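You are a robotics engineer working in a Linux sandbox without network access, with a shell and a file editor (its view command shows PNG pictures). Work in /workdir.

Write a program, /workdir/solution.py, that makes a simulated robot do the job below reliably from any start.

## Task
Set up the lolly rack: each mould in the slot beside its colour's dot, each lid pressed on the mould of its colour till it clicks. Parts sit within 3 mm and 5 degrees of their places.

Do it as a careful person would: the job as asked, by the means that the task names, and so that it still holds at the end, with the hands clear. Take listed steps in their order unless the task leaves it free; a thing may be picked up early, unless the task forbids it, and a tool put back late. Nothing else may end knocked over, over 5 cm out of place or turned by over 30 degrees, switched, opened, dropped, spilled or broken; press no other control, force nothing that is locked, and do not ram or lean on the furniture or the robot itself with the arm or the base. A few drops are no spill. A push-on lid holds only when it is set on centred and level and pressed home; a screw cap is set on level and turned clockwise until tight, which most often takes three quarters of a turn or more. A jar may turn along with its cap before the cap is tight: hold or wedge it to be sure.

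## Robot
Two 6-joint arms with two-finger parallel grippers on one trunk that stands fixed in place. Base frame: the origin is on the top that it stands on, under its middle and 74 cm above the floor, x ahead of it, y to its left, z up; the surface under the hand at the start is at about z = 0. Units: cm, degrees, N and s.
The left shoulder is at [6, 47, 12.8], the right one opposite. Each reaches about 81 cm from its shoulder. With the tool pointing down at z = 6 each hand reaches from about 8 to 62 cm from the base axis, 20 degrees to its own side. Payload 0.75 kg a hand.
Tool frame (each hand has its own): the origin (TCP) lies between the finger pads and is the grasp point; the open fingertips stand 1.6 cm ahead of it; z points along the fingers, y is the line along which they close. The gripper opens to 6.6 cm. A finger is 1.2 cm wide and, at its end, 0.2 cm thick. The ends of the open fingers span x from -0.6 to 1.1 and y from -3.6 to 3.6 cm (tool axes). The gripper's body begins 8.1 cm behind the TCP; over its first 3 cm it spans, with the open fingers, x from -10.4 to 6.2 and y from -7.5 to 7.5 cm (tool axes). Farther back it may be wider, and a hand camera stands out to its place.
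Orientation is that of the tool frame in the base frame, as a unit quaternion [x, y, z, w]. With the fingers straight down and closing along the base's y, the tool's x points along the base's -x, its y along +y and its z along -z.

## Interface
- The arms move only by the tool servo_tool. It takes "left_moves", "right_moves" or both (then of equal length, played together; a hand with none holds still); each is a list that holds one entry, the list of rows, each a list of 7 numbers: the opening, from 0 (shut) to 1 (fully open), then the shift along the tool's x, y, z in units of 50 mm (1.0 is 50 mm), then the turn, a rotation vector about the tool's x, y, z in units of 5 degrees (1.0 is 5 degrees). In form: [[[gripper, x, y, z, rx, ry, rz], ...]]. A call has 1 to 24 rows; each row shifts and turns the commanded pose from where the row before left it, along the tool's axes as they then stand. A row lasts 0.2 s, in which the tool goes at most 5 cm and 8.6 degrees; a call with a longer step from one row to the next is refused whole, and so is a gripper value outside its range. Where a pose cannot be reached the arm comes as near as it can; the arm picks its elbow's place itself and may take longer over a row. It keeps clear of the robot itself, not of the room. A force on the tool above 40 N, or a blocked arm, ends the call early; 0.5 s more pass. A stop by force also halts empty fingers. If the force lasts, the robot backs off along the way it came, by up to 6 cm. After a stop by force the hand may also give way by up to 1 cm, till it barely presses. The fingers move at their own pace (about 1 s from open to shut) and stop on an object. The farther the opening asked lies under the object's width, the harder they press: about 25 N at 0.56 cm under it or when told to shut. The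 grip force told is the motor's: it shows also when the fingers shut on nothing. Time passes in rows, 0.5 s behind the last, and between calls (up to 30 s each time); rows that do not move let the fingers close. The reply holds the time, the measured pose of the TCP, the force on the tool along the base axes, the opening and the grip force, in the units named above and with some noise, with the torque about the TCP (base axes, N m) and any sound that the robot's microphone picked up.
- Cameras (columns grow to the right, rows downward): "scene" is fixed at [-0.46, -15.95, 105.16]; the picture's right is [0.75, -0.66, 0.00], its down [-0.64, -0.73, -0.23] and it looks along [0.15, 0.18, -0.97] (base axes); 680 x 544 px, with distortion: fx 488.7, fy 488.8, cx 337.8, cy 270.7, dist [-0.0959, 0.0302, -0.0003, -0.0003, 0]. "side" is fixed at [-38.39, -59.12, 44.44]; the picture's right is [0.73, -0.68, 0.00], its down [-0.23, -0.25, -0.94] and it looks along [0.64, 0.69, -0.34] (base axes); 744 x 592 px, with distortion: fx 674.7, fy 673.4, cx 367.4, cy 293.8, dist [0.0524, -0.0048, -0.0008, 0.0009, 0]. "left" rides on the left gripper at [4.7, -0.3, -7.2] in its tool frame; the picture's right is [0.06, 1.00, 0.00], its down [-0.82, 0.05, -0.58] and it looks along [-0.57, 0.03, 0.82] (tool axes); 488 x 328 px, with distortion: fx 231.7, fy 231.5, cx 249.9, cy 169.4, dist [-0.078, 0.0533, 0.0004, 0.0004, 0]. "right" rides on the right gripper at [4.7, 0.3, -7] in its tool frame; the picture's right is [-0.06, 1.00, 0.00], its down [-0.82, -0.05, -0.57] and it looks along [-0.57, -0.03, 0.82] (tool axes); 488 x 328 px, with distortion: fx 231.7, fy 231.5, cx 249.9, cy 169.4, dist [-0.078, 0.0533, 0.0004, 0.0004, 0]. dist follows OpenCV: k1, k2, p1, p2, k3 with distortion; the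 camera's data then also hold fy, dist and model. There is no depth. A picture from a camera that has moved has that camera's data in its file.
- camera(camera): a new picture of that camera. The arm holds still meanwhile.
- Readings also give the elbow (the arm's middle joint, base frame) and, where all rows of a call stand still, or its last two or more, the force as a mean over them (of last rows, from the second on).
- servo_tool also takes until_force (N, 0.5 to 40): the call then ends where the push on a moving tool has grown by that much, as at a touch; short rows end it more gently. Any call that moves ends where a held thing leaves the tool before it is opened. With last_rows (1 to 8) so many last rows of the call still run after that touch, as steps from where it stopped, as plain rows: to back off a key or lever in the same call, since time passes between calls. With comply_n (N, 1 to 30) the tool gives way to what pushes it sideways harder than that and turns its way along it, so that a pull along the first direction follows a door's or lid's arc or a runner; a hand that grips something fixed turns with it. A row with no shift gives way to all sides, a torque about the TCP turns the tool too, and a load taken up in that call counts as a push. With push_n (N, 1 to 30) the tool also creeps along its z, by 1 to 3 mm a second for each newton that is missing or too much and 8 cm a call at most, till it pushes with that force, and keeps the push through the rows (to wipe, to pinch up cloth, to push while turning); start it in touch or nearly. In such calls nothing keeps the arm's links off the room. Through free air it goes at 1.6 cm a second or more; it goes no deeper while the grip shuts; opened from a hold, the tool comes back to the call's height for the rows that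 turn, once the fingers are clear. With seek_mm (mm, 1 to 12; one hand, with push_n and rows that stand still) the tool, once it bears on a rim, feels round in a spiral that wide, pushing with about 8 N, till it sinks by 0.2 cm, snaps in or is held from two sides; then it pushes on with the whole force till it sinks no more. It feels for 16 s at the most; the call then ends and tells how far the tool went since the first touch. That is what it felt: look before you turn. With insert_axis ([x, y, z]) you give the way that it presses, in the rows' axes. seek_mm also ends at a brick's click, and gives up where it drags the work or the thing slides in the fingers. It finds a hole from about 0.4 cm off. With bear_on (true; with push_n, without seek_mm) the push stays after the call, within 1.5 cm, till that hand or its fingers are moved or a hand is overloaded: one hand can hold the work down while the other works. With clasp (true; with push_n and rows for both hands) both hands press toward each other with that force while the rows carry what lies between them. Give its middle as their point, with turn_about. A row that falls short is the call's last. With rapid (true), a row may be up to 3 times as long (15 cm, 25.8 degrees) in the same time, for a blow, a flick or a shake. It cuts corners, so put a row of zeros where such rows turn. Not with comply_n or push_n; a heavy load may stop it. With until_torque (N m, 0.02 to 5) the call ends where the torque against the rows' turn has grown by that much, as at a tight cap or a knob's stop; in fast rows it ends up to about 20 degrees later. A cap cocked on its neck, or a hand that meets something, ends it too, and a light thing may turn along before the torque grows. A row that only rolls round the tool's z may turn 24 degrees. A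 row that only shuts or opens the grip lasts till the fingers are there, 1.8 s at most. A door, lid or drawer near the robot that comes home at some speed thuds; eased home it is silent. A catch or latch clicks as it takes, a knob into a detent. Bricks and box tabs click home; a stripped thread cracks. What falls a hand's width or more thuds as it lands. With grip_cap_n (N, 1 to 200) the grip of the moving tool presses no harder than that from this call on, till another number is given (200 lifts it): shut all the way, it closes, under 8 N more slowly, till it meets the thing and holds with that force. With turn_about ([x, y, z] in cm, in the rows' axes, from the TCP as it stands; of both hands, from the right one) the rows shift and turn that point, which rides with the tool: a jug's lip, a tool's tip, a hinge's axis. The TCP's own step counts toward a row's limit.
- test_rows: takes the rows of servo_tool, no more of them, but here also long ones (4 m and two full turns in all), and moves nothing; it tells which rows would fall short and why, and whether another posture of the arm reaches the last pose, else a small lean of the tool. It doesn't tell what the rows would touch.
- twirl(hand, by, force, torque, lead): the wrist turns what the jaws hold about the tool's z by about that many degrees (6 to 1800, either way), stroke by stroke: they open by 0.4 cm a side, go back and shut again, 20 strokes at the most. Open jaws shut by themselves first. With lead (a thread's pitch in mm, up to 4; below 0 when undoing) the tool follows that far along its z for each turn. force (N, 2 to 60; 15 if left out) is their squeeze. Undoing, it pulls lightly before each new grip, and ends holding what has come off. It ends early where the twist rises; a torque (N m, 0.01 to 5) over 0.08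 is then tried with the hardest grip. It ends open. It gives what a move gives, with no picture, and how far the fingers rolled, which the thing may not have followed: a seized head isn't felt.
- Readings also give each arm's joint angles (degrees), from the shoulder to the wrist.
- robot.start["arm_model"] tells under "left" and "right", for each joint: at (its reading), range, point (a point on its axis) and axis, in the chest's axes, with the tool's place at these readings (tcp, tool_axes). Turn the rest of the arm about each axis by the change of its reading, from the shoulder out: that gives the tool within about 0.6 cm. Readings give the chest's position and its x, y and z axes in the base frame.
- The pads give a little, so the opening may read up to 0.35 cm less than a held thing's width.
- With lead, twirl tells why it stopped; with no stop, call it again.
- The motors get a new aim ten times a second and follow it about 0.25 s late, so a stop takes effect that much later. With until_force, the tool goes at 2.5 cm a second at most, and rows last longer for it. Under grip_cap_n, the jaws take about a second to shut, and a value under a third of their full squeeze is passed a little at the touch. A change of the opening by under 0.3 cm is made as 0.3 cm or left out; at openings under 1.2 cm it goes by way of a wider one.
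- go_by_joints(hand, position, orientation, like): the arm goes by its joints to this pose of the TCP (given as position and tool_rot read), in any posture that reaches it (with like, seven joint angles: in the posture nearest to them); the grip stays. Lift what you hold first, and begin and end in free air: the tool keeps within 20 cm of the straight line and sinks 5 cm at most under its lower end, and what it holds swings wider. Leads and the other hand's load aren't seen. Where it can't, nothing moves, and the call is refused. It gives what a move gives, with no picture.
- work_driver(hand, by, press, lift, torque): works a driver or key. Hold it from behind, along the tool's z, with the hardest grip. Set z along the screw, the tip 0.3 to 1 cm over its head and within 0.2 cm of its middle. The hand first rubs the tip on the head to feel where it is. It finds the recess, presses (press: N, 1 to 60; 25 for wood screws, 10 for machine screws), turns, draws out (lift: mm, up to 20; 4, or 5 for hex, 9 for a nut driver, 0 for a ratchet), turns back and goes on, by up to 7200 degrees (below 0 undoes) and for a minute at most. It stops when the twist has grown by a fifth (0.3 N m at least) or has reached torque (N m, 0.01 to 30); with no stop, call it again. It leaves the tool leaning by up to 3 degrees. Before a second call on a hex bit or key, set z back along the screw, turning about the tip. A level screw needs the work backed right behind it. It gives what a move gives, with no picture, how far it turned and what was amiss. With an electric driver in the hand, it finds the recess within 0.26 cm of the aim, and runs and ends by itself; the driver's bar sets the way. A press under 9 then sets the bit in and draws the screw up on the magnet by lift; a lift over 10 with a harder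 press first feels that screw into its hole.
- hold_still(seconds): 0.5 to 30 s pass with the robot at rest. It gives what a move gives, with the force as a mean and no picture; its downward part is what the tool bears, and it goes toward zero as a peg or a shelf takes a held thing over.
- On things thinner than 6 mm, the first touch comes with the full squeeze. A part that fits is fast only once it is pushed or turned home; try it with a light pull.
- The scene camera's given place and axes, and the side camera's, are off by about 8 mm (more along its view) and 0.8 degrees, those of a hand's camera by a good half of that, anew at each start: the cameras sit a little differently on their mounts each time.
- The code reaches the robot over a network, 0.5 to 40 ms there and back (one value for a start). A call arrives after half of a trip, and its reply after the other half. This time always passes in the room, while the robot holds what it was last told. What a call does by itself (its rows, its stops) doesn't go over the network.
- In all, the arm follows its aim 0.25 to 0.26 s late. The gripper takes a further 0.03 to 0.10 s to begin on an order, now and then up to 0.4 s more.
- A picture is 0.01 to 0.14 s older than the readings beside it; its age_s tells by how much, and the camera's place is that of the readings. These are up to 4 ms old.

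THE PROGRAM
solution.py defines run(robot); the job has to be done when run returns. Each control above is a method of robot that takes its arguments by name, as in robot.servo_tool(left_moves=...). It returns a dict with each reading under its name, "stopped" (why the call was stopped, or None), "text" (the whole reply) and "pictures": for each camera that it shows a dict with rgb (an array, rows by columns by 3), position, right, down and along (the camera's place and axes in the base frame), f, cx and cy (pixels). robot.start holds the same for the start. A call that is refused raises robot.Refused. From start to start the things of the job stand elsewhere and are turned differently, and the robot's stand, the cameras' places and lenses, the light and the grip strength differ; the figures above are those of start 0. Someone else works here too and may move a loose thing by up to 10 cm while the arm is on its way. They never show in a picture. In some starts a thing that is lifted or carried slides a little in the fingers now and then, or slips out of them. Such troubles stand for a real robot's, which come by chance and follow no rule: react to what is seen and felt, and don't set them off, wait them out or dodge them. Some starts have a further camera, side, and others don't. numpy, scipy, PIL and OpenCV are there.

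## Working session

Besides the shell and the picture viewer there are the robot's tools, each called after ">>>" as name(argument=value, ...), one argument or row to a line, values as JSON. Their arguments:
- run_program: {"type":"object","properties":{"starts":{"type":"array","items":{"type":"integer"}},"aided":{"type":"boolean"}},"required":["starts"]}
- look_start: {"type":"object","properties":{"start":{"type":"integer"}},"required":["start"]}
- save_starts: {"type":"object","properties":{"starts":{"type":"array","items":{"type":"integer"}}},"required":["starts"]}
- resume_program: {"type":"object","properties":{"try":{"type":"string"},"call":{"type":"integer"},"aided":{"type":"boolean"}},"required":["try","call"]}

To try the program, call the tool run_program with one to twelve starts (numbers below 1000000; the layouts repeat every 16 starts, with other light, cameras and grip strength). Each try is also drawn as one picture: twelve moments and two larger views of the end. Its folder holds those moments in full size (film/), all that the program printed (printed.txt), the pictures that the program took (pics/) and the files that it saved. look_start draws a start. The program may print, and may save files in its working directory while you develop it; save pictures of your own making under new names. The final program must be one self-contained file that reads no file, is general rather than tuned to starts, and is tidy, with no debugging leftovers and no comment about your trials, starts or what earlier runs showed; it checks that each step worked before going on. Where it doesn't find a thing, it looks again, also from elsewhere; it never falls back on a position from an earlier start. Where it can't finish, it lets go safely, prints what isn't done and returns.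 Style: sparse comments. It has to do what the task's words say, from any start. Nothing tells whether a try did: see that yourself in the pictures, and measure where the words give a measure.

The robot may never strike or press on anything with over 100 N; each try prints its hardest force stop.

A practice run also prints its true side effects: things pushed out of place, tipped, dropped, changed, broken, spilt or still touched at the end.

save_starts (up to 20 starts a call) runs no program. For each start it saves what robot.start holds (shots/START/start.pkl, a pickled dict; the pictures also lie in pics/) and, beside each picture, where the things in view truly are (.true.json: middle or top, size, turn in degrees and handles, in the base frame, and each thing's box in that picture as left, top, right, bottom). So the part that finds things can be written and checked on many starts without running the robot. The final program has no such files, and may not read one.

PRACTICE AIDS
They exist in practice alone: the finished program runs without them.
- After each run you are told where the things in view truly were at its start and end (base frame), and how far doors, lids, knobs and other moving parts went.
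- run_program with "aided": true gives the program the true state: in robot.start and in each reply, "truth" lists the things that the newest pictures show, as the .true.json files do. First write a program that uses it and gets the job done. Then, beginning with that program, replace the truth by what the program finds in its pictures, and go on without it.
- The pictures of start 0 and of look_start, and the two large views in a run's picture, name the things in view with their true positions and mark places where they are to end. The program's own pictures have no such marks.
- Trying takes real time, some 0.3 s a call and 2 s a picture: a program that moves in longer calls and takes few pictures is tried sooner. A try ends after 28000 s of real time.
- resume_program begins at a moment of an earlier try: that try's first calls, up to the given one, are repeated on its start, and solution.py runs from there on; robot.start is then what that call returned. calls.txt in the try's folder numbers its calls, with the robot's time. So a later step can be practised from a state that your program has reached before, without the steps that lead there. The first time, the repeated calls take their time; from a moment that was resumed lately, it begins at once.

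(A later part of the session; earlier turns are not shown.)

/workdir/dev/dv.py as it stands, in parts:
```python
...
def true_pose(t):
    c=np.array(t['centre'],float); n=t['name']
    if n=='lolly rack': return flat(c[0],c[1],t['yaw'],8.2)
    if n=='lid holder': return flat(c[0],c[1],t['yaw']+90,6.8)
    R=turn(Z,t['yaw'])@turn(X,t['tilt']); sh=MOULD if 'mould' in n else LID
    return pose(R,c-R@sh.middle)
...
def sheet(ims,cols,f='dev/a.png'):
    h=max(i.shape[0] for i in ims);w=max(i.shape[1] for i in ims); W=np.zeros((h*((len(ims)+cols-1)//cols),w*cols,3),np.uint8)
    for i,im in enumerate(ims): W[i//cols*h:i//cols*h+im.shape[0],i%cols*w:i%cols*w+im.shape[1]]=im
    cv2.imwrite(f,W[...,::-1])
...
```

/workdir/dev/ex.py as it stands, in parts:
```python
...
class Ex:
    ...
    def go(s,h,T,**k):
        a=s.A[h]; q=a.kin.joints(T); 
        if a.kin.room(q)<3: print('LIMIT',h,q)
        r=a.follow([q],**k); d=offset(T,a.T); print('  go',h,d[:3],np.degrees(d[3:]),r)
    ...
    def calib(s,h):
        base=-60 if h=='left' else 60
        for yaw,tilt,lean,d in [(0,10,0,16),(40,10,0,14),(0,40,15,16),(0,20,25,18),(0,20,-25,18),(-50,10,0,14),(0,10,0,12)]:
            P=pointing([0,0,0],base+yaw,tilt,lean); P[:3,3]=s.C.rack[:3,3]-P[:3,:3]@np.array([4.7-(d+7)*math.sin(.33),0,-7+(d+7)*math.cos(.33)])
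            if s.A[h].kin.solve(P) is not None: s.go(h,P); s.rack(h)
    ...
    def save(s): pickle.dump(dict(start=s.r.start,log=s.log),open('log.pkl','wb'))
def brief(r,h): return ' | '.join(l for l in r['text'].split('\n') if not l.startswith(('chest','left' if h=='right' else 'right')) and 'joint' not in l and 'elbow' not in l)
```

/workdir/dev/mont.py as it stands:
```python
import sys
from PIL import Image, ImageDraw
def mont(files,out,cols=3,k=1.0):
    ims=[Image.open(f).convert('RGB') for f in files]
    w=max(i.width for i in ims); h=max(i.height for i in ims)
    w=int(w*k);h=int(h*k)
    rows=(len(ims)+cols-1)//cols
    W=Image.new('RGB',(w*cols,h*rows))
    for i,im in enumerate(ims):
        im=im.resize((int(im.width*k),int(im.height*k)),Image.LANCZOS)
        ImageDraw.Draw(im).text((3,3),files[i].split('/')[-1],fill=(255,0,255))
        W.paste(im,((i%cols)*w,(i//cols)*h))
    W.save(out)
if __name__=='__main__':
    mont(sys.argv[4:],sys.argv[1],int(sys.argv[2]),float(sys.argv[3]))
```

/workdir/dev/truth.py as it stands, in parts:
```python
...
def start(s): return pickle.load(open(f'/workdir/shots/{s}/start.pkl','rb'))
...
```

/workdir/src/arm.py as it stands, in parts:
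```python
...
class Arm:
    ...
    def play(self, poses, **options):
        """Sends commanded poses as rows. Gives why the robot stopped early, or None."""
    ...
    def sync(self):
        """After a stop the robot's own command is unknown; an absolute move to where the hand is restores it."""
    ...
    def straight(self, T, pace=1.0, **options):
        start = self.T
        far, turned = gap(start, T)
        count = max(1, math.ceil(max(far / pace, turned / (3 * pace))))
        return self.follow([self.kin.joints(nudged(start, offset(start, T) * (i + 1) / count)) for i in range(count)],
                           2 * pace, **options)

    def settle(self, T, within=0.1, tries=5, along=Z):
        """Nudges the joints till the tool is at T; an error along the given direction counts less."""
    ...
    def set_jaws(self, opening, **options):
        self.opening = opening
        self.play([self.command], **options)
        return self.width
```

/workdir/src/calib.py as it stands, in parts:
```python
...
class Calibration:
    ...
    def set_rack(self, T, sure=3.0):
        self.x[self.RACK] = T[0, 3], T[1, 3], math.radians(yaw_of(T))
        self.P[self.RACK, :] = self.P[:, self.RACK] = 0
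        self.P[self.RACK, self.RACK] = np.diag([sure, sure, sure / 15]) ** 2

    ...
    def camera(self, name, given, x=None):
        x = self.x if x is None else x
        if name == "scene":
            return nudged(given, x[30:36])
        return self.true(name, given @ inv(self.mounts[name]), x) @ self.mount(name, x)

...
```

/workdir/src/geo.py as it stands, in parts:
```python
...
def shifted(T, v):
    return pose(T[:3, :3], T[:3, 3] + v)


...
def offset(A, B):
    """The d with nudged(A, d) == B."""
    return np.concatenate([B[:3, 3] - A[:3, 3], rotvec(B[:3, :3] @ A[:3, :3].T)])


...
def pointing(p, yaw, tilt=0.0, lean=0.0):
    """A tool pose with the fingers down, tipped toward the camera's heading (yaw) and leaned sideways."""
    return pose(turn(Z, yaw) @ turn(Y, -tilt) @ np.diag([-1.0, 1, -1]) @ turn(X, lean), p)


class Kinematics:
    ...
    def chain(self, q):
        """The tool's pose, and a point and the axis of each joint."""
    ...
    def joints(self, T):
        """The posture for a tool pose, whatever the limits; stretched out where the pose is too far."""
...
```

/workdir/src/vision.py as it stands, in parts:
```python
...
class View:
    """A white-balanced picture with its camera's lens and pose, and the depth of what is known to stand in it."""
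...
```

>>> run_program(
  starts=[3],
  aided=true,
)

```text
start 3: the program ran to its end; ended at 185 s after 156 calls; force stops 0; side effects: none; picture: runs/009_start3/film.png
truly, at the start (base frame, cm): lolly rack middle [24.0, 5.9, 4.1], turned -103.0 degrees; red mould middle [28.3, 36.0, 4.4], turned -100.0 degrees; yellow mould middle [31.1, 24.1, 4.4], turned -26.0 degrees; green mould middle [22.5, 25.4, 4.4], turned -98.0 degrees; blue mould middle [20.2, 34.2, 4.4], turned 100.0 degrees; red lid middle [15.8, -26.1, 6.8], turned -89.0 degrees; yellow lid middle [18.9, -11.9, 1.8], turned 107.0 degrees; green lid middle [29.7, -20.4, 1.8], turned -108.0 degrees; blue lid middle [9.8, -26.2, 6.8], turned -89.0 degrees; leaflet middle [50.3, 9.1, 13.3], turned -81.0 degrees; lid holder middle [12.8, -26.1, 3.4], turned -89.0 degrees
truly, at the end (base frame, cm): lolly rack middle [24.0, 5.9, 4.1], turned -103.0 degrees; red mould middle [22.1, 10.9, 5.0], turned -104.0 degrees; yellow mould middle [31.1, 24.1, 4.4], turned -26.0 degrees; green mould middle [22.5, 25.4, 4.4], turned -98.0 degrees; blue mould middle [25.8, 0.9, 5.0], turned 76.0 degrees; red lid middle [21.4, 8.7, 11.5], turned -102.0 degrees; yellow lid middle [18.9, -11.9, 1.8], turned 107.0 degrees; green lid middle [29.7, -20.4, 1.8], turned -108.0 degrees; blue lid middle [25.8, 0.9, 8.9], turned -103.0 degrees; lid holder middle [12.8, -26.1, 3.4], turned -89.0 degrees
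position: [21.18, 9.65, 16.24] | right_tool_rot: [-0.639, 0.766, 0.033, 0.06] | right_ft_force: [0.9, 6.2, 23.4] | right_wrist_torque: [0.21, -0.13, 0.02] | right_grip_width: 1.08 | right_grip_force: 32.3 | right hand out of reach, approached as far as the arm can: row 1 (row 1: the arm is stretched; short by 0.0 cm and 0.0 degrees)
10 None [-0.55 -2.06  3.62  0.09 -0.02  0.  ] clock: 170.8 | right_position: [21.17, 9.62, 16.22] | right_tool_rot: [-0.639, 0.767, 0.032, 0.059] | right_ft_force: [2.4, 8.5, 23.4] | right_mean force: [2.2, 7.63, 22.32] | right_wrist_torque: [0.28, -0.1, 0.04] | right_grip_width: 1.08 | right_grip_force: 32.7 | right hand out of reach, approached as far as the arm can: row 2 (row 2: the arm is stretched; short by 0.0 cm and 0.0 degrees)
15 None [-0.58 -2.13  3.61  0.08 -0.02  0.  ] clock: 172.0 | right_position: [21.14, 9.55, 16.21] | right_tool_rot: [-0.639, 0.767, 0.032, 0.057] | right_ft_force: [2.6, 10.1, 20.3] | right_mean force: [2.29, 9.22, 21.65] | right_wrist_torque: [0.5, -0.17, 0.02] | right_grip_width: 1.08 | right_grip_force: 32.9 | right hand out of reach, approached as far as the arm can: row 3 (row 3: the arm is stretched; short by 0.0 cm and 0.0 degrees)
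20 None [-0.59 -2.27  3.59  0.08 -0.02  0.  ] clock: 174.1 | right_position: [21.12, 9.41, 16.19] | right_tool_rot: [-0.639, 0.767, 0.03, 0.055] | right_ft_force: [1.2, 6.4, 21.1] | right_mean force: [1.81, 7.91, 21.02] | right_wrist_torque: [0.15, -0.08, 0.02] | right_grip_width: 1.08 | right_grip_force: 32.9
30 None [-0.63 -2.35  3.5   0.08 -0.02  0.  ] clock: 176.3 | right_position: [21.08, 9.33, 16.1] | right_tool_rot: [-0.64, 0.766, 0.031, 0.056] | right_ft_force: [1.0, 9.9, 32.3] | right_mean force: [2.0, 8.69, 31.15] | right_wrist_torque: [-0.6, 0.08, 0.04] | right_grip_width: 1.08 | right_grip_force: 33.1
   truth {'name': 'red lid', 'centre': [21.3, 7.9, 13.2], 'size': [5.7, 3.2, 10.9], 'yaw': -104.0, 'tilt': 26, 'foot_top_z': [7.0, 19.4]}
clock: 177.5 | right_position: [21.05, 9.41, 15.38] | right_tool_rot: [-0.64, 0.766, 0.028, 0.052] | right_ft_force: [0.3, 6.0, 19.7] | right_mean force: [1.32, 7.42, 23.19] | right_wrist_torque: [-0.04, 0.01, 0.03] | right_grip_width: 2.78 | right_grip_force: 0.0
  part red lid 49 0.68 [ 0.39  1.1  -2.37] [-0.03 -0.33 -0.38]
   truth {'name': 'red lid', 'centre': [21.4, 8.7, 11.5], 'size': [5.7, 3.2, 10.9], 'yaw': -102.0, 'tilt': 56, 'foot_top_z': [6.1, 16.9]}
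  go right [-0.02  0.07 -0.16] [-0.01  0.43 -0.25] None
```

```bash
cd /workdir; sed -n '33,200p' runs/009_start3/printed.txt | cut -c1-420; python3 dev/mont.py dev/a.png 4 0.5 runs/009_start3/fit*.png
```

```text
  go left [ 0.11 -0.01  0.14] [0.11 0.01 0.03] None
  go left [-0.01  0.02  0.15] [ 0.04  0.37 -0.02] None
  part blue mould 104 0.92 [-0.66  0.16 -0.15] [-0.68 -0.11  0.15]
0.08748806084962885 [-0.08  0.04 -0.02 -0.    0.    0.  ]
  part blue mould 119 0.82 [-0.   -0.03  0.03] [ 0.2   0.05 -0.07]
2.64 clock: 57.9 | left_position: [19.88, 33.11, 8.76] | left_tool_rot: [0.637, 0.77, -0.016, 0.031] | left_ft_force: [0.2, 0.8, 6.9] | left_mean force: [0.0, 0.78, 4.42] | left_wrist_torque: [0.07, -0.01, 0.0] | left_grip_width: 2.64 | left_grip_force: 33.1
held [-0.06  0.07 -0.14 -0.    0.    0.  ]
  part blue mould 60 0.6 [ 0.06 -0.01 -0.04] [-0.13  0.45  0.73]
  part blue mould 64 0.6 [ 0.12 -0.    0.02] [ 0.79  1.12 -0.75]
  go left [ 0.04  0.08 -0.1 ] [0.18 0.02 0.04] None
  rack 69 0.61 [ 0.02  0.03 -0.08] [-0.05  0.36 -0.06] True
0.036044439940772825 clock: 68.3 | left_position: [25.02, -0.35, 17.73] | left_tool_rot: [0.782, 0.623, -0.019, 0.025] | left_ft_force: [0.3, 0.5, -0.9] | left_wrist_torque: [-0.05, 0.01, -0.02] | left_grip_width: 2.64 | left_grip_force: 32.6
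  rack 64 0.59 [ 0.06  0.06 -0.05] [-0.02  0.17 -0.02] True
   truth {'name': 'blue mould', 'centre': [25.9, 0.9, 13.2], 'size': [5.4, 2.9, 8.8], 'yaw': 77.0, 'tilt': 1, 'foot_top_z': [8.7, 17.6]}
7.2 None [-0.14 -0.02 -0.09 -0.    0.   -0.  ] [ 0.2 -1.7  2. ]
6.6 None [ 0.03  0.01 -0.08  0.   -0.    0.  ] [ 1.2 -1.8  0.8]
5 None [ 0.02 -0.06 -0.03 -0.   -0.    0.  ] [ 0.5 -1.8  2.2]
2 None [ 0.01 -0.02 -0.21  0.   -0.   -0.  ] [ 0.3 -0.4  1.9]
0.6 None [ 0.05 -0.06 -0.06  0.   -0.   -0.  ] [ 0.6 -1.1  3.9]
  part blue mould 93 0.81 [ 0.06 -0.11 -0.07] [-1.14  0.25 -0.15]
   truth {'name': 'blue mould', 'centre': [25.9, 0.8, 5.0], 'size': [5.4, 2.9, 8.8], 'yaw': 77.0, 'tilt': 0, 'foot_top_z': [0.6, 9.4]}
slot [25.4   1.01  9.4 ]
  go left [ 0.15 -0.05  0.07] [ 0.07 -0.19 -0.05] None
  go left [0.15 0.07 0.09] [-0.09  0.09  0.2 ] None
  part red mould 104 0.91 [-0.72  0.4  -0.16] [-0.14  0.32  0.36]
0.036425118530715485 [-0.    0.04  0.01  0.    0.   -0.  ]
  part red mould 110 0.78 [ 0.03 -0.01 -0.  ] [ 0.01  0.04 -0.07]
5.09 clock: 90.2 | left_position: [28.55, 35.5, 8.94] | left_tool_rot: [0.081, 0.996, -0.021, 0.018] | left_ft_force: [0.7, -0.1, -0.7] | left_mean force: [0.0, -0.17, -0.28] | left_wrist_torque: [-0.01, 0.03, -0.02] | left_grip_width: 5.09 | left_grip_force: 32.0
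held [-0.02 -0.    0.04 -0.   -0.   -0.  ]
  part red mould 85 0.73 [ 0.05  0.16 -0.01] [-0.11 -0.04 -0.23]
  part red mould 93 0.79 [0.05 0.13 0.01] [-0.48  0.24 -0.74]
  go left [-0.11  0.22 -0.06] [ 0.23 -0.07  0.06] None
  rack 163 0.62 [-0.1   0.06 -0.05] [-0.36  0.2  -0.01] True
0.09816364856019516 clock: 96.8 | left_position: [21.65, 10.04, 17.73] | left_tool_rot: [0.116, 0.993, -0.028, 0.001] | left_ft_force: [0.1, 0.8, -1.0] | left_wrist_torque: [0.05, 0.04, -0.03] | left_grip_width: 5.09 | left_grip_force: 32.3
  rack 123 0.48 [-0.03  0.16  0.04] [-0.05 -0.44  0.72] False
   truth {'name': 'red mould', 'centre': [22.0, 11.1, 13.1], 'size': [5.4, 2.9, 8.8], 'yaw': -104.0, 'tilt': 0, 'foot_top_z': [8.7, 17.5]}
7.2 None [ 0.05 -0.07  0.1  -0.   -0.    0.  ] [-0.1 -0.8  1.1]
6.6 None [ 0.01 -0.04 -0.02 -0.   -0.   -0.  ] [ 0.3 -0.6  1.9]
5 None [ 0.02 -0.04 -0.2   0.01  0.    0.  ] [ 0.8 -1.2  1.1]
2 None [ 0.04 -0.06 -0.15  0.    0.   -0.  ] [ 0.2 -0.5  1.1]
0.6 None [ 0.03 -0.07 -0.1   0.    0.   -0.  ] [-1.  -0.9  0.8]
  part red mould 89 0.78 [0.02 0.02 0.03] [-0.06 -0.15 -0.66]
   truth {'name': 'red mould', 'centre': [22.1, 11.0, 5.0], 'size': [5.4, 2.9, 8.8], 'yaw': -104.0, 'tilt': 0, 'foot_top_z': [0.6, 9.4]}
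slot [21.56 11.15  9.4 ]
  go left [-0.07 -0.13 -0.02] [ 0.08  0.41 -0.25] None
  go right [ 0.16 -0.01  0.11] [-0.01  0.02 -0.29] None
  go right [-0.06  0.04  0.06] [-0.    0.03  0.13] None
  part blue lid 71 0.96 [-0.52  0.1   0.08] [0.45 0.04 0.41]
0.058551795023737384 [ 0.   -0.01 -0.11 -0.    0.   -0.  ]
1.08 clock: 118.7 | right_position: [9.22, -25.33, 10.41] | right_tool_rot: [0.729, -0.684, -0.015, -0.011] | right_ft_force: [0.4, 1.1, -0.2] | right_mean force: [0.22, -0.16, -0.26] | right_wrist_torque: [0.06, 0.06, -0.02] | right_grip_width: 1.08 | right_grip_force: 33.3
  part blue lid 46 0.96 [ 0.01  0.05 -0.05] [ 0.02  2.08 -0.12]
[-0.05 -0.01  0.05 -0.04 -0.    0.  ]
  go right [ 0.17 -0.2  -0.08] [-0.06 -0.03 -0.34] None
  rack 113 0.61 [ 0.07 -0.06  0.04] [ 0.32  0.29 -0.21] True
  part blue lid 34 0.69 [ 0.01 -0.04 -0.07] [-1.3  -1.99  0.25]
[ 0.04 -0.02  0.07  0.04  0.01 -0.  ]
0.06507554427447791 clock: 126.8 | right_position: [25.51, 1.67, 13.38] | right_tool_rot: [-0.64, 0.768, -0.004, 0.018] | right_ft_force: [0.9, 0.9, 2.1] | right_wrist_torque: [-0.14, 0.02, 0.02] | right_grip_width: 1.08 | right_grip_force: 32.8
   truth {'name': 'blue lid', 'centre': [25.9, 0.9, 9.7], 'size': [5.7, 3.2, 10.9], 'yaw': -103.0, 'tilt': 2, 'foot_top_z': [4.1, 15.2]}
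None [-0.   -0.02  0.28  0.    0.    0.  ] clock: 128.3 | right_position: [25.48, 1.7, 12.73] | right_tool_rot: [-0.64, 0.768, -0.003, 0.019] | right_ft_force: [1.6, 3.2, 4.6] | right_wrist_torque: [-0.13, 0.11, 0.03] | right_grip_width: 1.08 | right_grip_force: 33.2
   truth {'name': 'blue lid', 'centre': [25.9, 0.9, 9.0], 'size': [5.7, 3.2, 10.9], 'yaw': -103.0, 'tilt': 2, 'foot_top_z': [3.5, 14.6]}
5 None [-0.01  0.01  0.27  0.   -0.    0.  ] clock: 130.5 | right_position: [25.47, 1.73, 12.72] | right_tool_rot: [-0.64, 0.768, -0.003, 0.02] | right_ft_force: [0.8, 1.8, 6.5] | right_mean force: [0.92, 3.21, 7.19] | right_wrist_torque: [0.04, 0.03, 0.01] | right_grip_width: 1.08 | right_grip_force: 32.9
10 None [ 0.02  0.03  0.18  0.01 -0.    0.  ] clock: 132.6 | right_position: [25.5, 1.75, 12.64] | right_tool_rot: [-0.64, 0.768, -0.001, 0.022] | right_ft_force: [1.5, 3.2, 11.9] | right_mean force: [1.58, 2.93, 10.76] | right_wrist_torque: [-0.2, 0.15, 0.0] | right_grip_width: 1.08 | right_grip_force: 33.0
15 None [ 0.02  0.02  0.16  0.02 -0.01  0.  ] clock: 134.8 | right_position: [25.51, 1.74, 12.62] | right_tool_rot: [-0.64, 0.768, 0.002, 0.028] | right_ft_force: [0.8, 0.9, 16.2] | right_mean force: [0.94, 1.71, 14.67] | right_wrist_torque: [-0.38, 0.25, -0.01] | right_grip_width: 1.08 | right_grip_force: 33.1
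20 None [ 0.03  0.04  0.08  0.03 -0.01  0.  ] clock: 136.9 | right_position: [25.52, 1.76, 12.55] | right_tool_rot: [-0.64, 0.768, 0.005, 0.035] | right_ft_force: [-0.2, -2.0, 20.8] | right_mean force: [-0.02, -1.01, 19.62] | right_wrist_torque: [-0.42, 0.4, 0.06] | right_grip_width: 1.08 | right_grip_force: 33.0 | heard: snap
30 None [ 0.07  0.06  0.03  0.05 -0.02  0.  ] clock: 139.1 | right_position: [25.56, 1.78, 12.51] | right_tool_rot: [-0.64, 0.767, 0.008, 0.042] | right_ft_force: [-2.7, -8.4, 32.3] | right_mean force: [-2.3, -6.98, 29.32] | right_wrist_torque: [-0.43, 0.38, 0.14] | right_grip_width: 1.1 | right_grip_force: 32.8
   truth {'name': 'blue lid', 'centre': [25.9, 1.0, 8.9], 'size': [5.7, 3.2, 10.9], 'yaw': -103.0, 'tilt': 0, 'foot_top_z': [3.4, 14.3]}
clock: 140.4 | right_position: [26.21, 1.69, 11.69] | right_tool_rot: [-0.638, 0.769, 0.003, 0.043] | right_ft_force: [1.7, -3.1, 24.7] | right_mean force: [1.15, -4.07, 24.78] | right_wrist_torque: [-0.29, 0.4, 0.12] | right_grip_width: 2.95 | right_grip_force: 0.0
  part blue lid 65 0.97 [0.01 0.1  0.04] [ 0.22 -0.16  0.04]
   truth {'name': 'blue lid', 'centre': [25.9, 1.0, 8.9], 'size': [5.7, 3.2, 10.9], 'yaw': -103.0, 'tilt': 0, 'foot_top_z': [3.4, 14.3]}
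  go right [0.1  0.11 0.05] [-0.05 -0.01 -0.03] None
  go right [ 0.03  0.06 -0.16] [-0.12  0.08 -0.02] None
  part red lid 69 0.97 [-0.55  0.1   0.05] [0.51 0.08 0.62]
0.05537967432919781 [-0.05 -0.02 -0.   -0.   -0.    0.  ]
1.08 clock: 150.5 | right_position: [15.22, -25.29, 10.37] | right_tool_rot: [0.731, -0.682, -0.013, -0.013] | right_ft_force: [1.7, -1.3, 9.7] | right_mean force: [0.7, -0.83, 6.79] | right_wrist_torque: [0.04, 0.15, 0.02] | right_grip_width: 1.08 | right_grip_force: 32.5
  part red lid 46 0.94 [-0.17  0.05 -0.15] [-1.05  1.58  0.26]
[-0.05  0.17  0.15 -0.03  0.02 -0.  ]
LIMIT right [ 75.6   65.85   0.02  -1.77 113.28  -1.75]
  go right [-1.27 -4.75 -2.09] [-0.41 -0.26  0.03] None
  rack 63 0.49 [ 0.05  0.12 -0.03] [-0.06 -0.34 -0.03] False
  part red lid 45 0.94 [ 0.03 -0.   -0.06] [ 0.02 -1.63 -0.52]
[-0.   -0.03  0.06  0.03 -0.01  0.01]
2.9500990463122894 clock: 165.0 | right_position: [21.08, 9.19, 16.5] | right_tool_rot: [-0.639, 0.767, 0.029, 0.052] | right_ft_force: [-0.6, 3.0, 22.9] | right_wrist_torque: [-0.08, 0.02, 0.01] | right_grip_width: 1.08 | right_grip_force: 33.5
   truth {'name': 'red lid', 'centre': [21.3, 7.8, 13.5], 'size': [5.7, 3.2, 10.9], 'yaw': -104.0, 'tilt': 18, 'foot_top_z': [7.4, 19.6]}
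None [-0.54 -2.    3.64  0.09 -0.02  0.  ] clock: 169.1 | right_position: [21.18, 9.68, 16.24] | right_tool_rot: [-0.639, 0.766, 0.034, 0.06] | right_ft_force: [0.7, 2.1, 25.5] | right_wrist_torque: [-0.12, -0.04, 0.02] | right_grip_width: 1.08 | right_grip_force: 33.2
   truth {'name': 'red lid', 'centre': [21.4, 8.3, 13.3], 'size': [5.7, 3.2, 10.9], 'yaw': -105.0, 'tilt': 24, 'foot_top_z': [7.1, 19.5]}
5 None [-0.54 -2.03  3.64  0.09 -0.02  0.  ] clock: 169.9 | right_position: [21.18, 9.65, 16.24] | right_tool_rot: [-0.639, 0.766, 0.033, 0.06] | right_ft_force: [0.9, 6.2, 23.4] | right_wrist_torque: [0.21, -0.13, 0.02] | right_grip_width: 1.08 | right_grip_force: 32.3 | right hand out of reach, approached as far as the arm can: row 1 (row 1: the arm is stretched; short by 0.0 cm and 0.0 degrees)
10 None [-0.55 -2.06  3.62  0.09 -0.02  0.  ] clock: 170.8 | right_position: [21.17, 9.62, 16.22] | right_tool_rot: [-0.639, 0.767, 0.032, 0.059] | right_ft_force: [2.4, 8.5, 23.4] | right_mean force: [2.2, 7.63, 22.32] | right_wrist_torque: [0.28, -0.1, 0.04] | right_grip_width: 1.08 | right_grip_force: 32.7 | right hand out of reach, approached as far as the arm can: row 2 (row 2: the arm is stretched; short by 0.0
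15 None [-0.58 -2.13  3.61  0.08 -0.02  0.  ] clock: 172.0 | right_position: [21.14, 9.55, 16.21] | right_tool_rot: [-0.639, 0.767, 0.032, 0.057] | right_ft_force: [2.6, 10.1, 20.3] | right_mean force: [2.29, 9.22, 21.65] | right_wrist_torque: [0.5, -0.17, 0.02] | right_grip_width: 1.08 | right_grip_force: 32.9 | right hand out of reach, approached as far as the arm can: row 3 (row 3: the arm is stretched; short by 0
20 None [-0.59 -2.27  3.59  0.08 -0.02  0.  ] clock: 174.1 | right_position: [21.12, 9.41, 16.19] | right_tool_rot: [-0.639, 0.767, 0.03, 0.055] | right_ft_force: [1.2, 6.4, 21.1] | right_mean force: [1.81, 7.91, 21.02] | right_wrist_torque: [0.15, -0.08, 0.02] | right_grip_width: 1.08 | right_grip_force: 32.9
30 None [-0.63 -2.35  3.5   0.08 -0.02  0.  ] clock: 176.3 | right_position: [21.08, 9.33, 16.1] | right_tool_rot: [-0.64, 0.766, 0.031, 0.056] | right_ft_force: [1.0, 9.9, 32.3] | right_mean force: [2.0, 8.69, 31.15] | right_wrist_torque: [-0.6, 0.08, 0.04] | right_grip_width: 1.08 | right_grip_force: 33.1
   truth {'name': 'red lid', 'centre': [21.3, 7.9, 13.2], 'size': [5.7, 3.2, 10.9], 'yaw': -104.0, 'tilt': 26, 'foot_top_z': [7.0, 19.4]}
clock: 177.5 | right_position: [21.05, 9.41, 15.38] | right_tool_rot: [-0.64, 0.766, 0.028, 0.052] | right_ft_force: [0.3, 6.0, 19.7] | right_mean force: [1.32, 7.42, 23.19] | right_wrist_torque: [-0.04, 0.01, 0.03] | right_grip_width: 2.78 | right_grip_force: 0.0
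  part red lid 49 0.68 [ 0.39  1.1  -2.37] [-0.03 -0.33 -0.38]
   truth {'name': 'red lid', 'centre': [21.4, 8.7, 11.5], 'size': [5.7, 3.2, 10.9], 'yaw': -102.0, 'tilt': 56, 'foot_top_z': [6.1, 16.9]}
  go right [-0.02  0.07 -0.16] [-0.01  0.43 -0.25] None
```

View /workdir/dev/a.png

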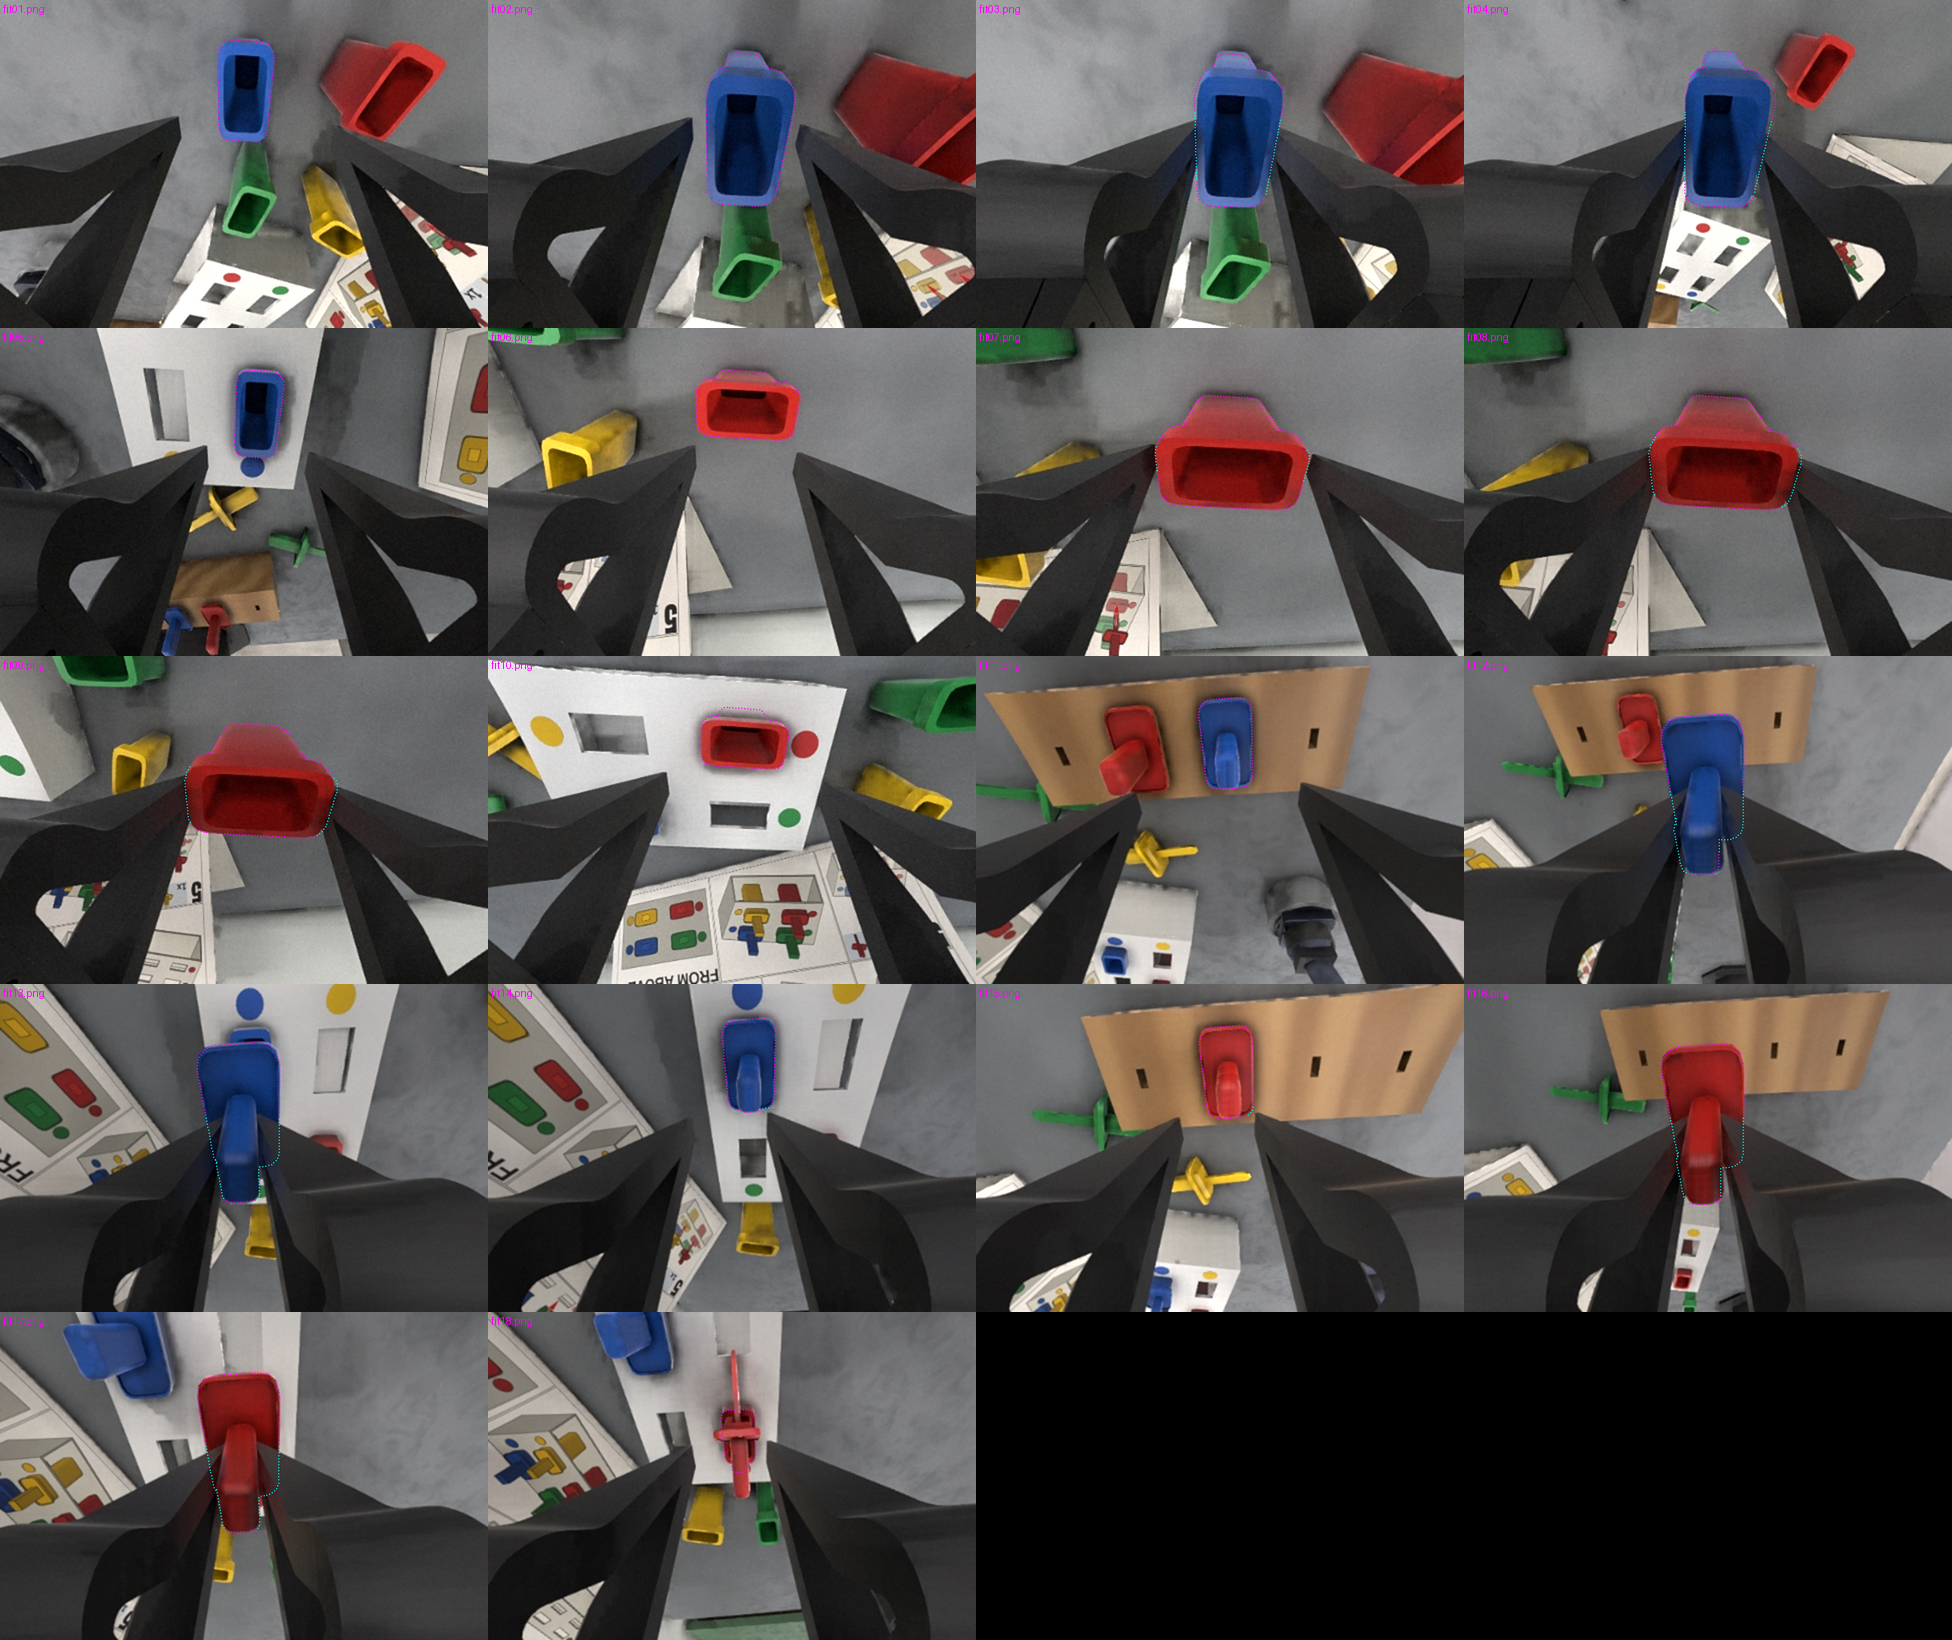

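```bash
cd /workdir; cat > dev/ih1.py <<'E'
from dv import *
import json
from PIL import Image
def load(f):
    d=json.load(open(f[:-3]+'json')); d['rgb']=np.array(Image.open(f).convert('RGB')); return d
fs=['runs/008_start3/pics/%s.png'%n for n in('051_left','055_left','087_left','091_left','121_right','124_right')]
ims=[]
for f,c in zip(fs,('blue','blue','red','red','blue','blue')):
    v=View(load(f)); h,s,V=cv2.split(v.hsv); hue=TINTS[c][0]
    ch=s*V*np.maximum(0,np.cos(np.minimum(np.radians(np.abs((h-hue+180)%360-180))*2,np.pi)))/(V+15)
    crop=lambda a:cv2.resize(a[20:230,190:330],None,fx=2.3,fy=2.3,interpolation=cv2.INTER_NEAREST)
    ims.append(np.vstack([crop(np.clip(v.rgb*1.2,0,255)),crop(np.repeat(np.clip(np.sqrt(ch)*280,0,255)[...,None],3,2))]).astype(np.uint8))
    print(np.round(ch[35:80:2,258],2))
sheet(ims,6)
E
python3 dev/ih1.py; python3 dev/mont.py dev/b.png 4 0.6 $(for s in 0 5 8 9 12 13 14 17 22 26 45 100; do echo shots/$s/pics/*scene.png; done)
```

```text
[0.01 0.   0.01 0.   0.   0.   0.03 0.17 0.33 0.36 0.37 0.38 0.39 0.4  0.41 0.41 0.46 0.46 0.47 0.49 0.61 0.66 0.67]
[0.   0.   0.   0.   0.   0.   0.   0.03 0.06 0.06 0.08 0.07 0.07 0.07 0.07 0.07 0.09 0.1  0.11 0.15 0.42 0.63 0.61]
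[0.   0.   0.   0.   0.   0.   0.01 0.11 0.22 0.28 0.33 0.35 0.36 0.37 0.38 0.4  0.45 0.46 0.46 0.52 0.68 0.71 0.7 ]
[0.02 0.02 0.01 0.01 0.01 0.02 0.05 0.11 0.17 0.2  0.22 0.22 0.23 0.25 0.24 0.25 0.32 0.35 0.35 0.41 0.62 0.67 0.64]
[0.   0.   0.   0.   0.   0.   0.   0.   0.   0.   0.   0.05 0.56 0.63 0.63 0.61 0.61 0.63 0.63 0.63 0.63 0.64 0.64]
[0.   0.   0.   0.   0.   0.   0.   0.   0.   0.   0.07 0.32 0.59 0.63 0.63 0.61 0.63 0.64 0.67 0.67 0.67 0.68 0.68]
```

View /workdir/dev/a.png

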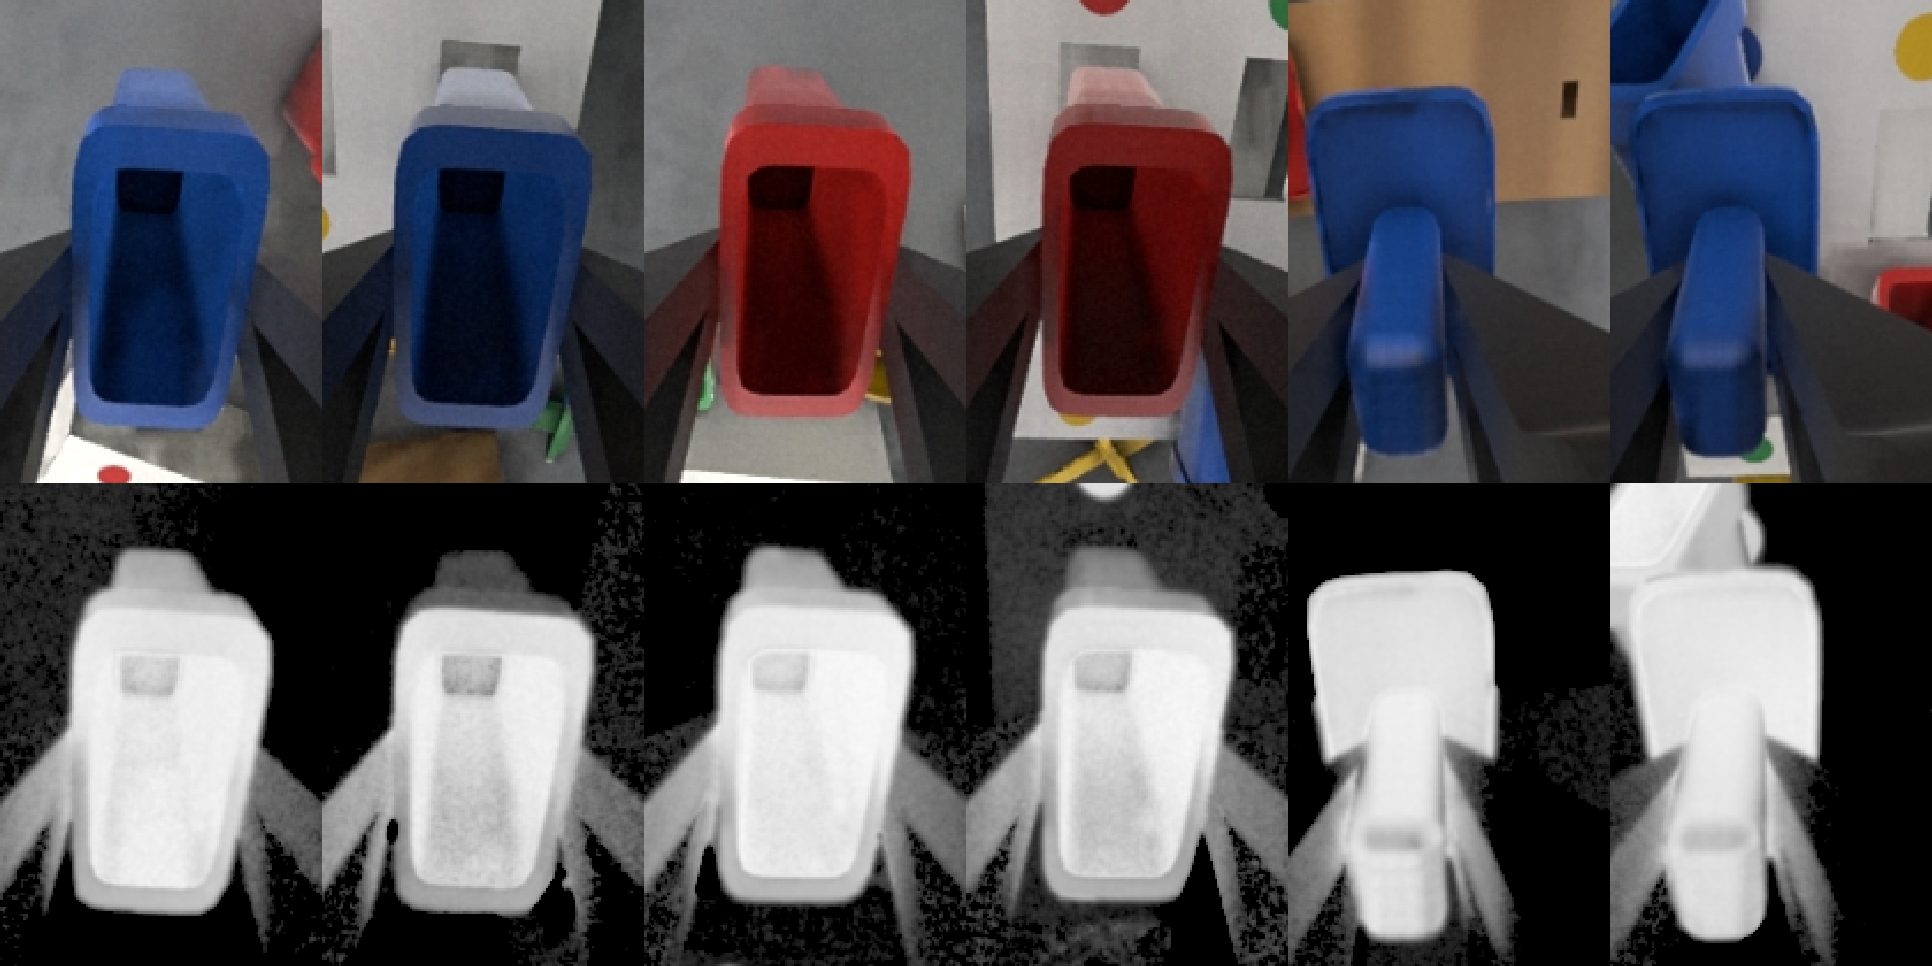

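View /workdir/dev/b.png

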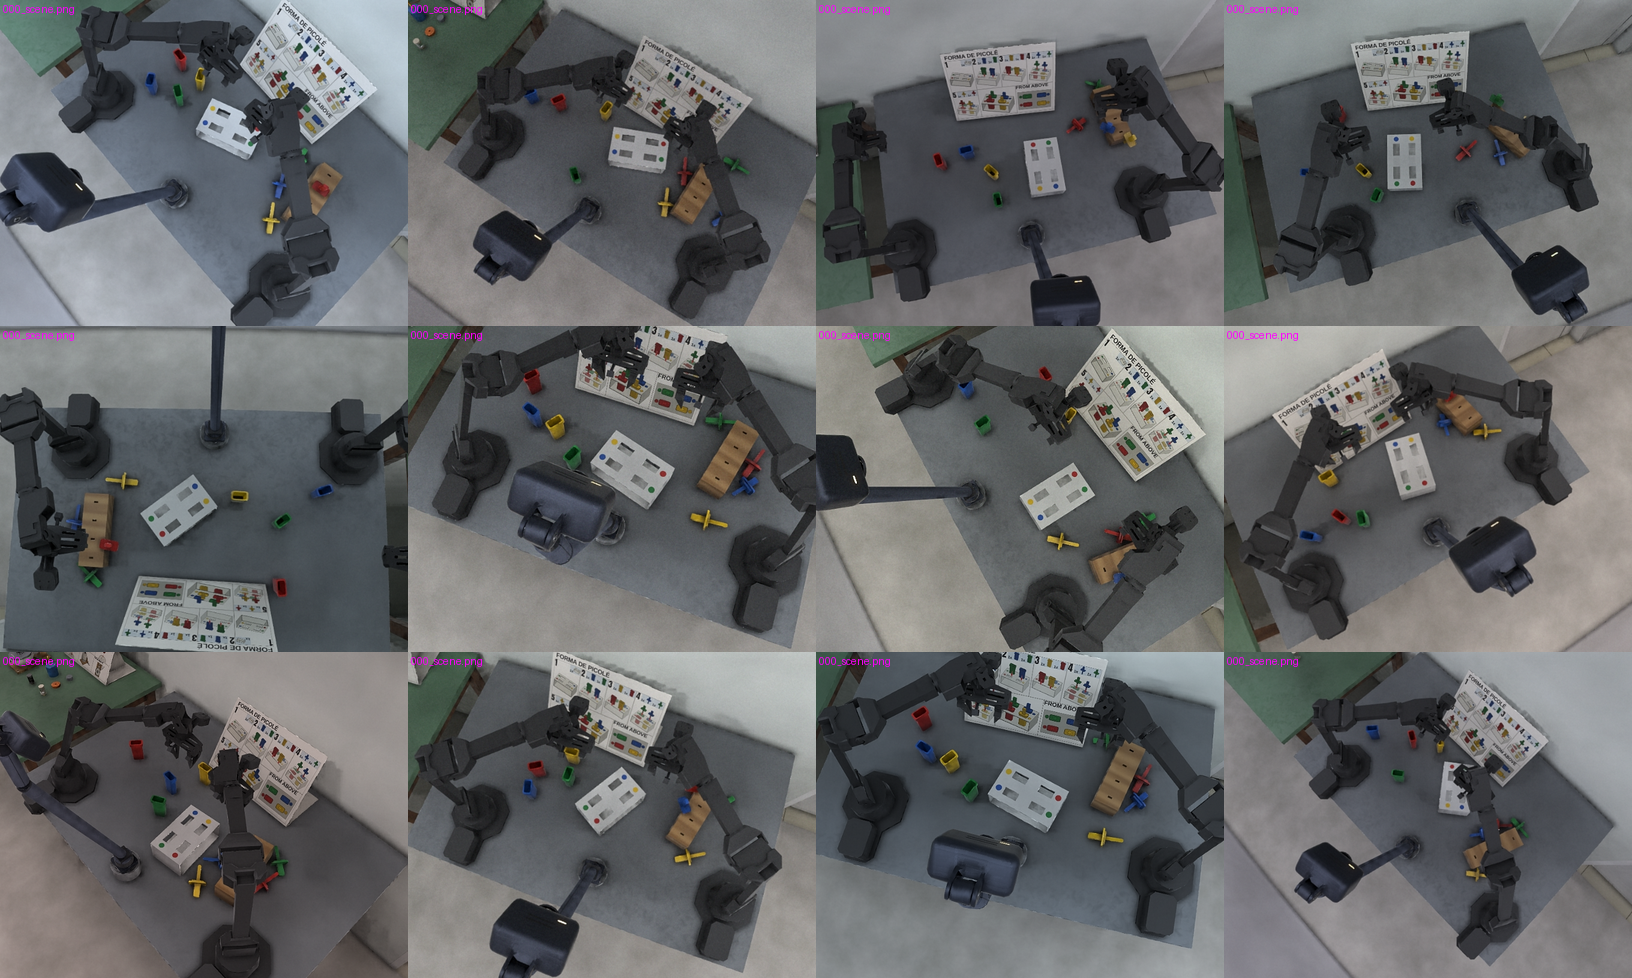

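```bash
cd /workdir; cat > solution.py <<'E'
import sys; sys.path[:0]=['/workdir/src','/workdir/dev']
from ex import *
def run(robot):
    s=Ex(robot)
    try: main(s,robot)
    finally: s.save()
def main(s,robot):
    TT={t['name']:true_pose(t) for t in robot.start['truth']}; s.C.set_rack(TT['lolly rack'],.3); L,R=s.A['left'],s.A['right']
    park={'left':pointing([25,52,32],0),'right':pointing([25,-52,32],0)}
    for h in HANDS: s.A[h].sync(); s.go(h,park[h])
    for h in HANDS: s.calib(h); s.go(h,park[h])
    rows=[]
    for a,p,yaw,tilt,lean in((R,[38,-32],0,0,0),(R,[38,-32],30,25,0),(R,[38,-32],-20,0,20),(L,[40,42],0,20,-15)):
        T=pointing(p+[2.2],yaw,tilt,lean); s.go(a.hand,shifted(T,[0,0,18])); a.set_jaws(0); a.straight(T,2); a.settle(T)
        for k in range(16):
            st=a.play([shifted(a.command,[0,0,-.25])]*1); 
            if st: print(st); break
            a.play([a.command]*2)
            rows.append((a.kin.joints(a.command),a.read,a.kin.chain(a.read),a.force,a.reply[a.hand+'_wrist_torque'],a.kin.load(a.read)))
            print(k,a.kin.joints(a.command)-a.read,a.force,offset(T,a.T))
            if np.linalg.norm(a.force)>27: break
        a.sync(); a.straight(shifted(T,[0,0,18]),2); s.go(a.hand,park[a.hand])
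    pickle.dump(rows,open('rows.pkl','wb'))
    for (yl,tl,yr,tr,dy) in((-90,70,90,20,(12,8,6,4,3)),(-90,45,90,45,(12,8,6,4,3,2))):
        R.set_jaws(1.2); L.set_jaws(3)
        s.go('right',pointing([25,-6,28],yr,tr))
        for d in dy:
            s.go('left',pointing([25,-6+d,28],yl,tl)); print(d,brief(L.reply,'left'))
        robot.camera(camera='scene'); robot.camera(camera='left'); robot.camera(camera='right')
        s.go('left',pointing([25,10,28],yl,tl))
E
```

```text
(no output)
```

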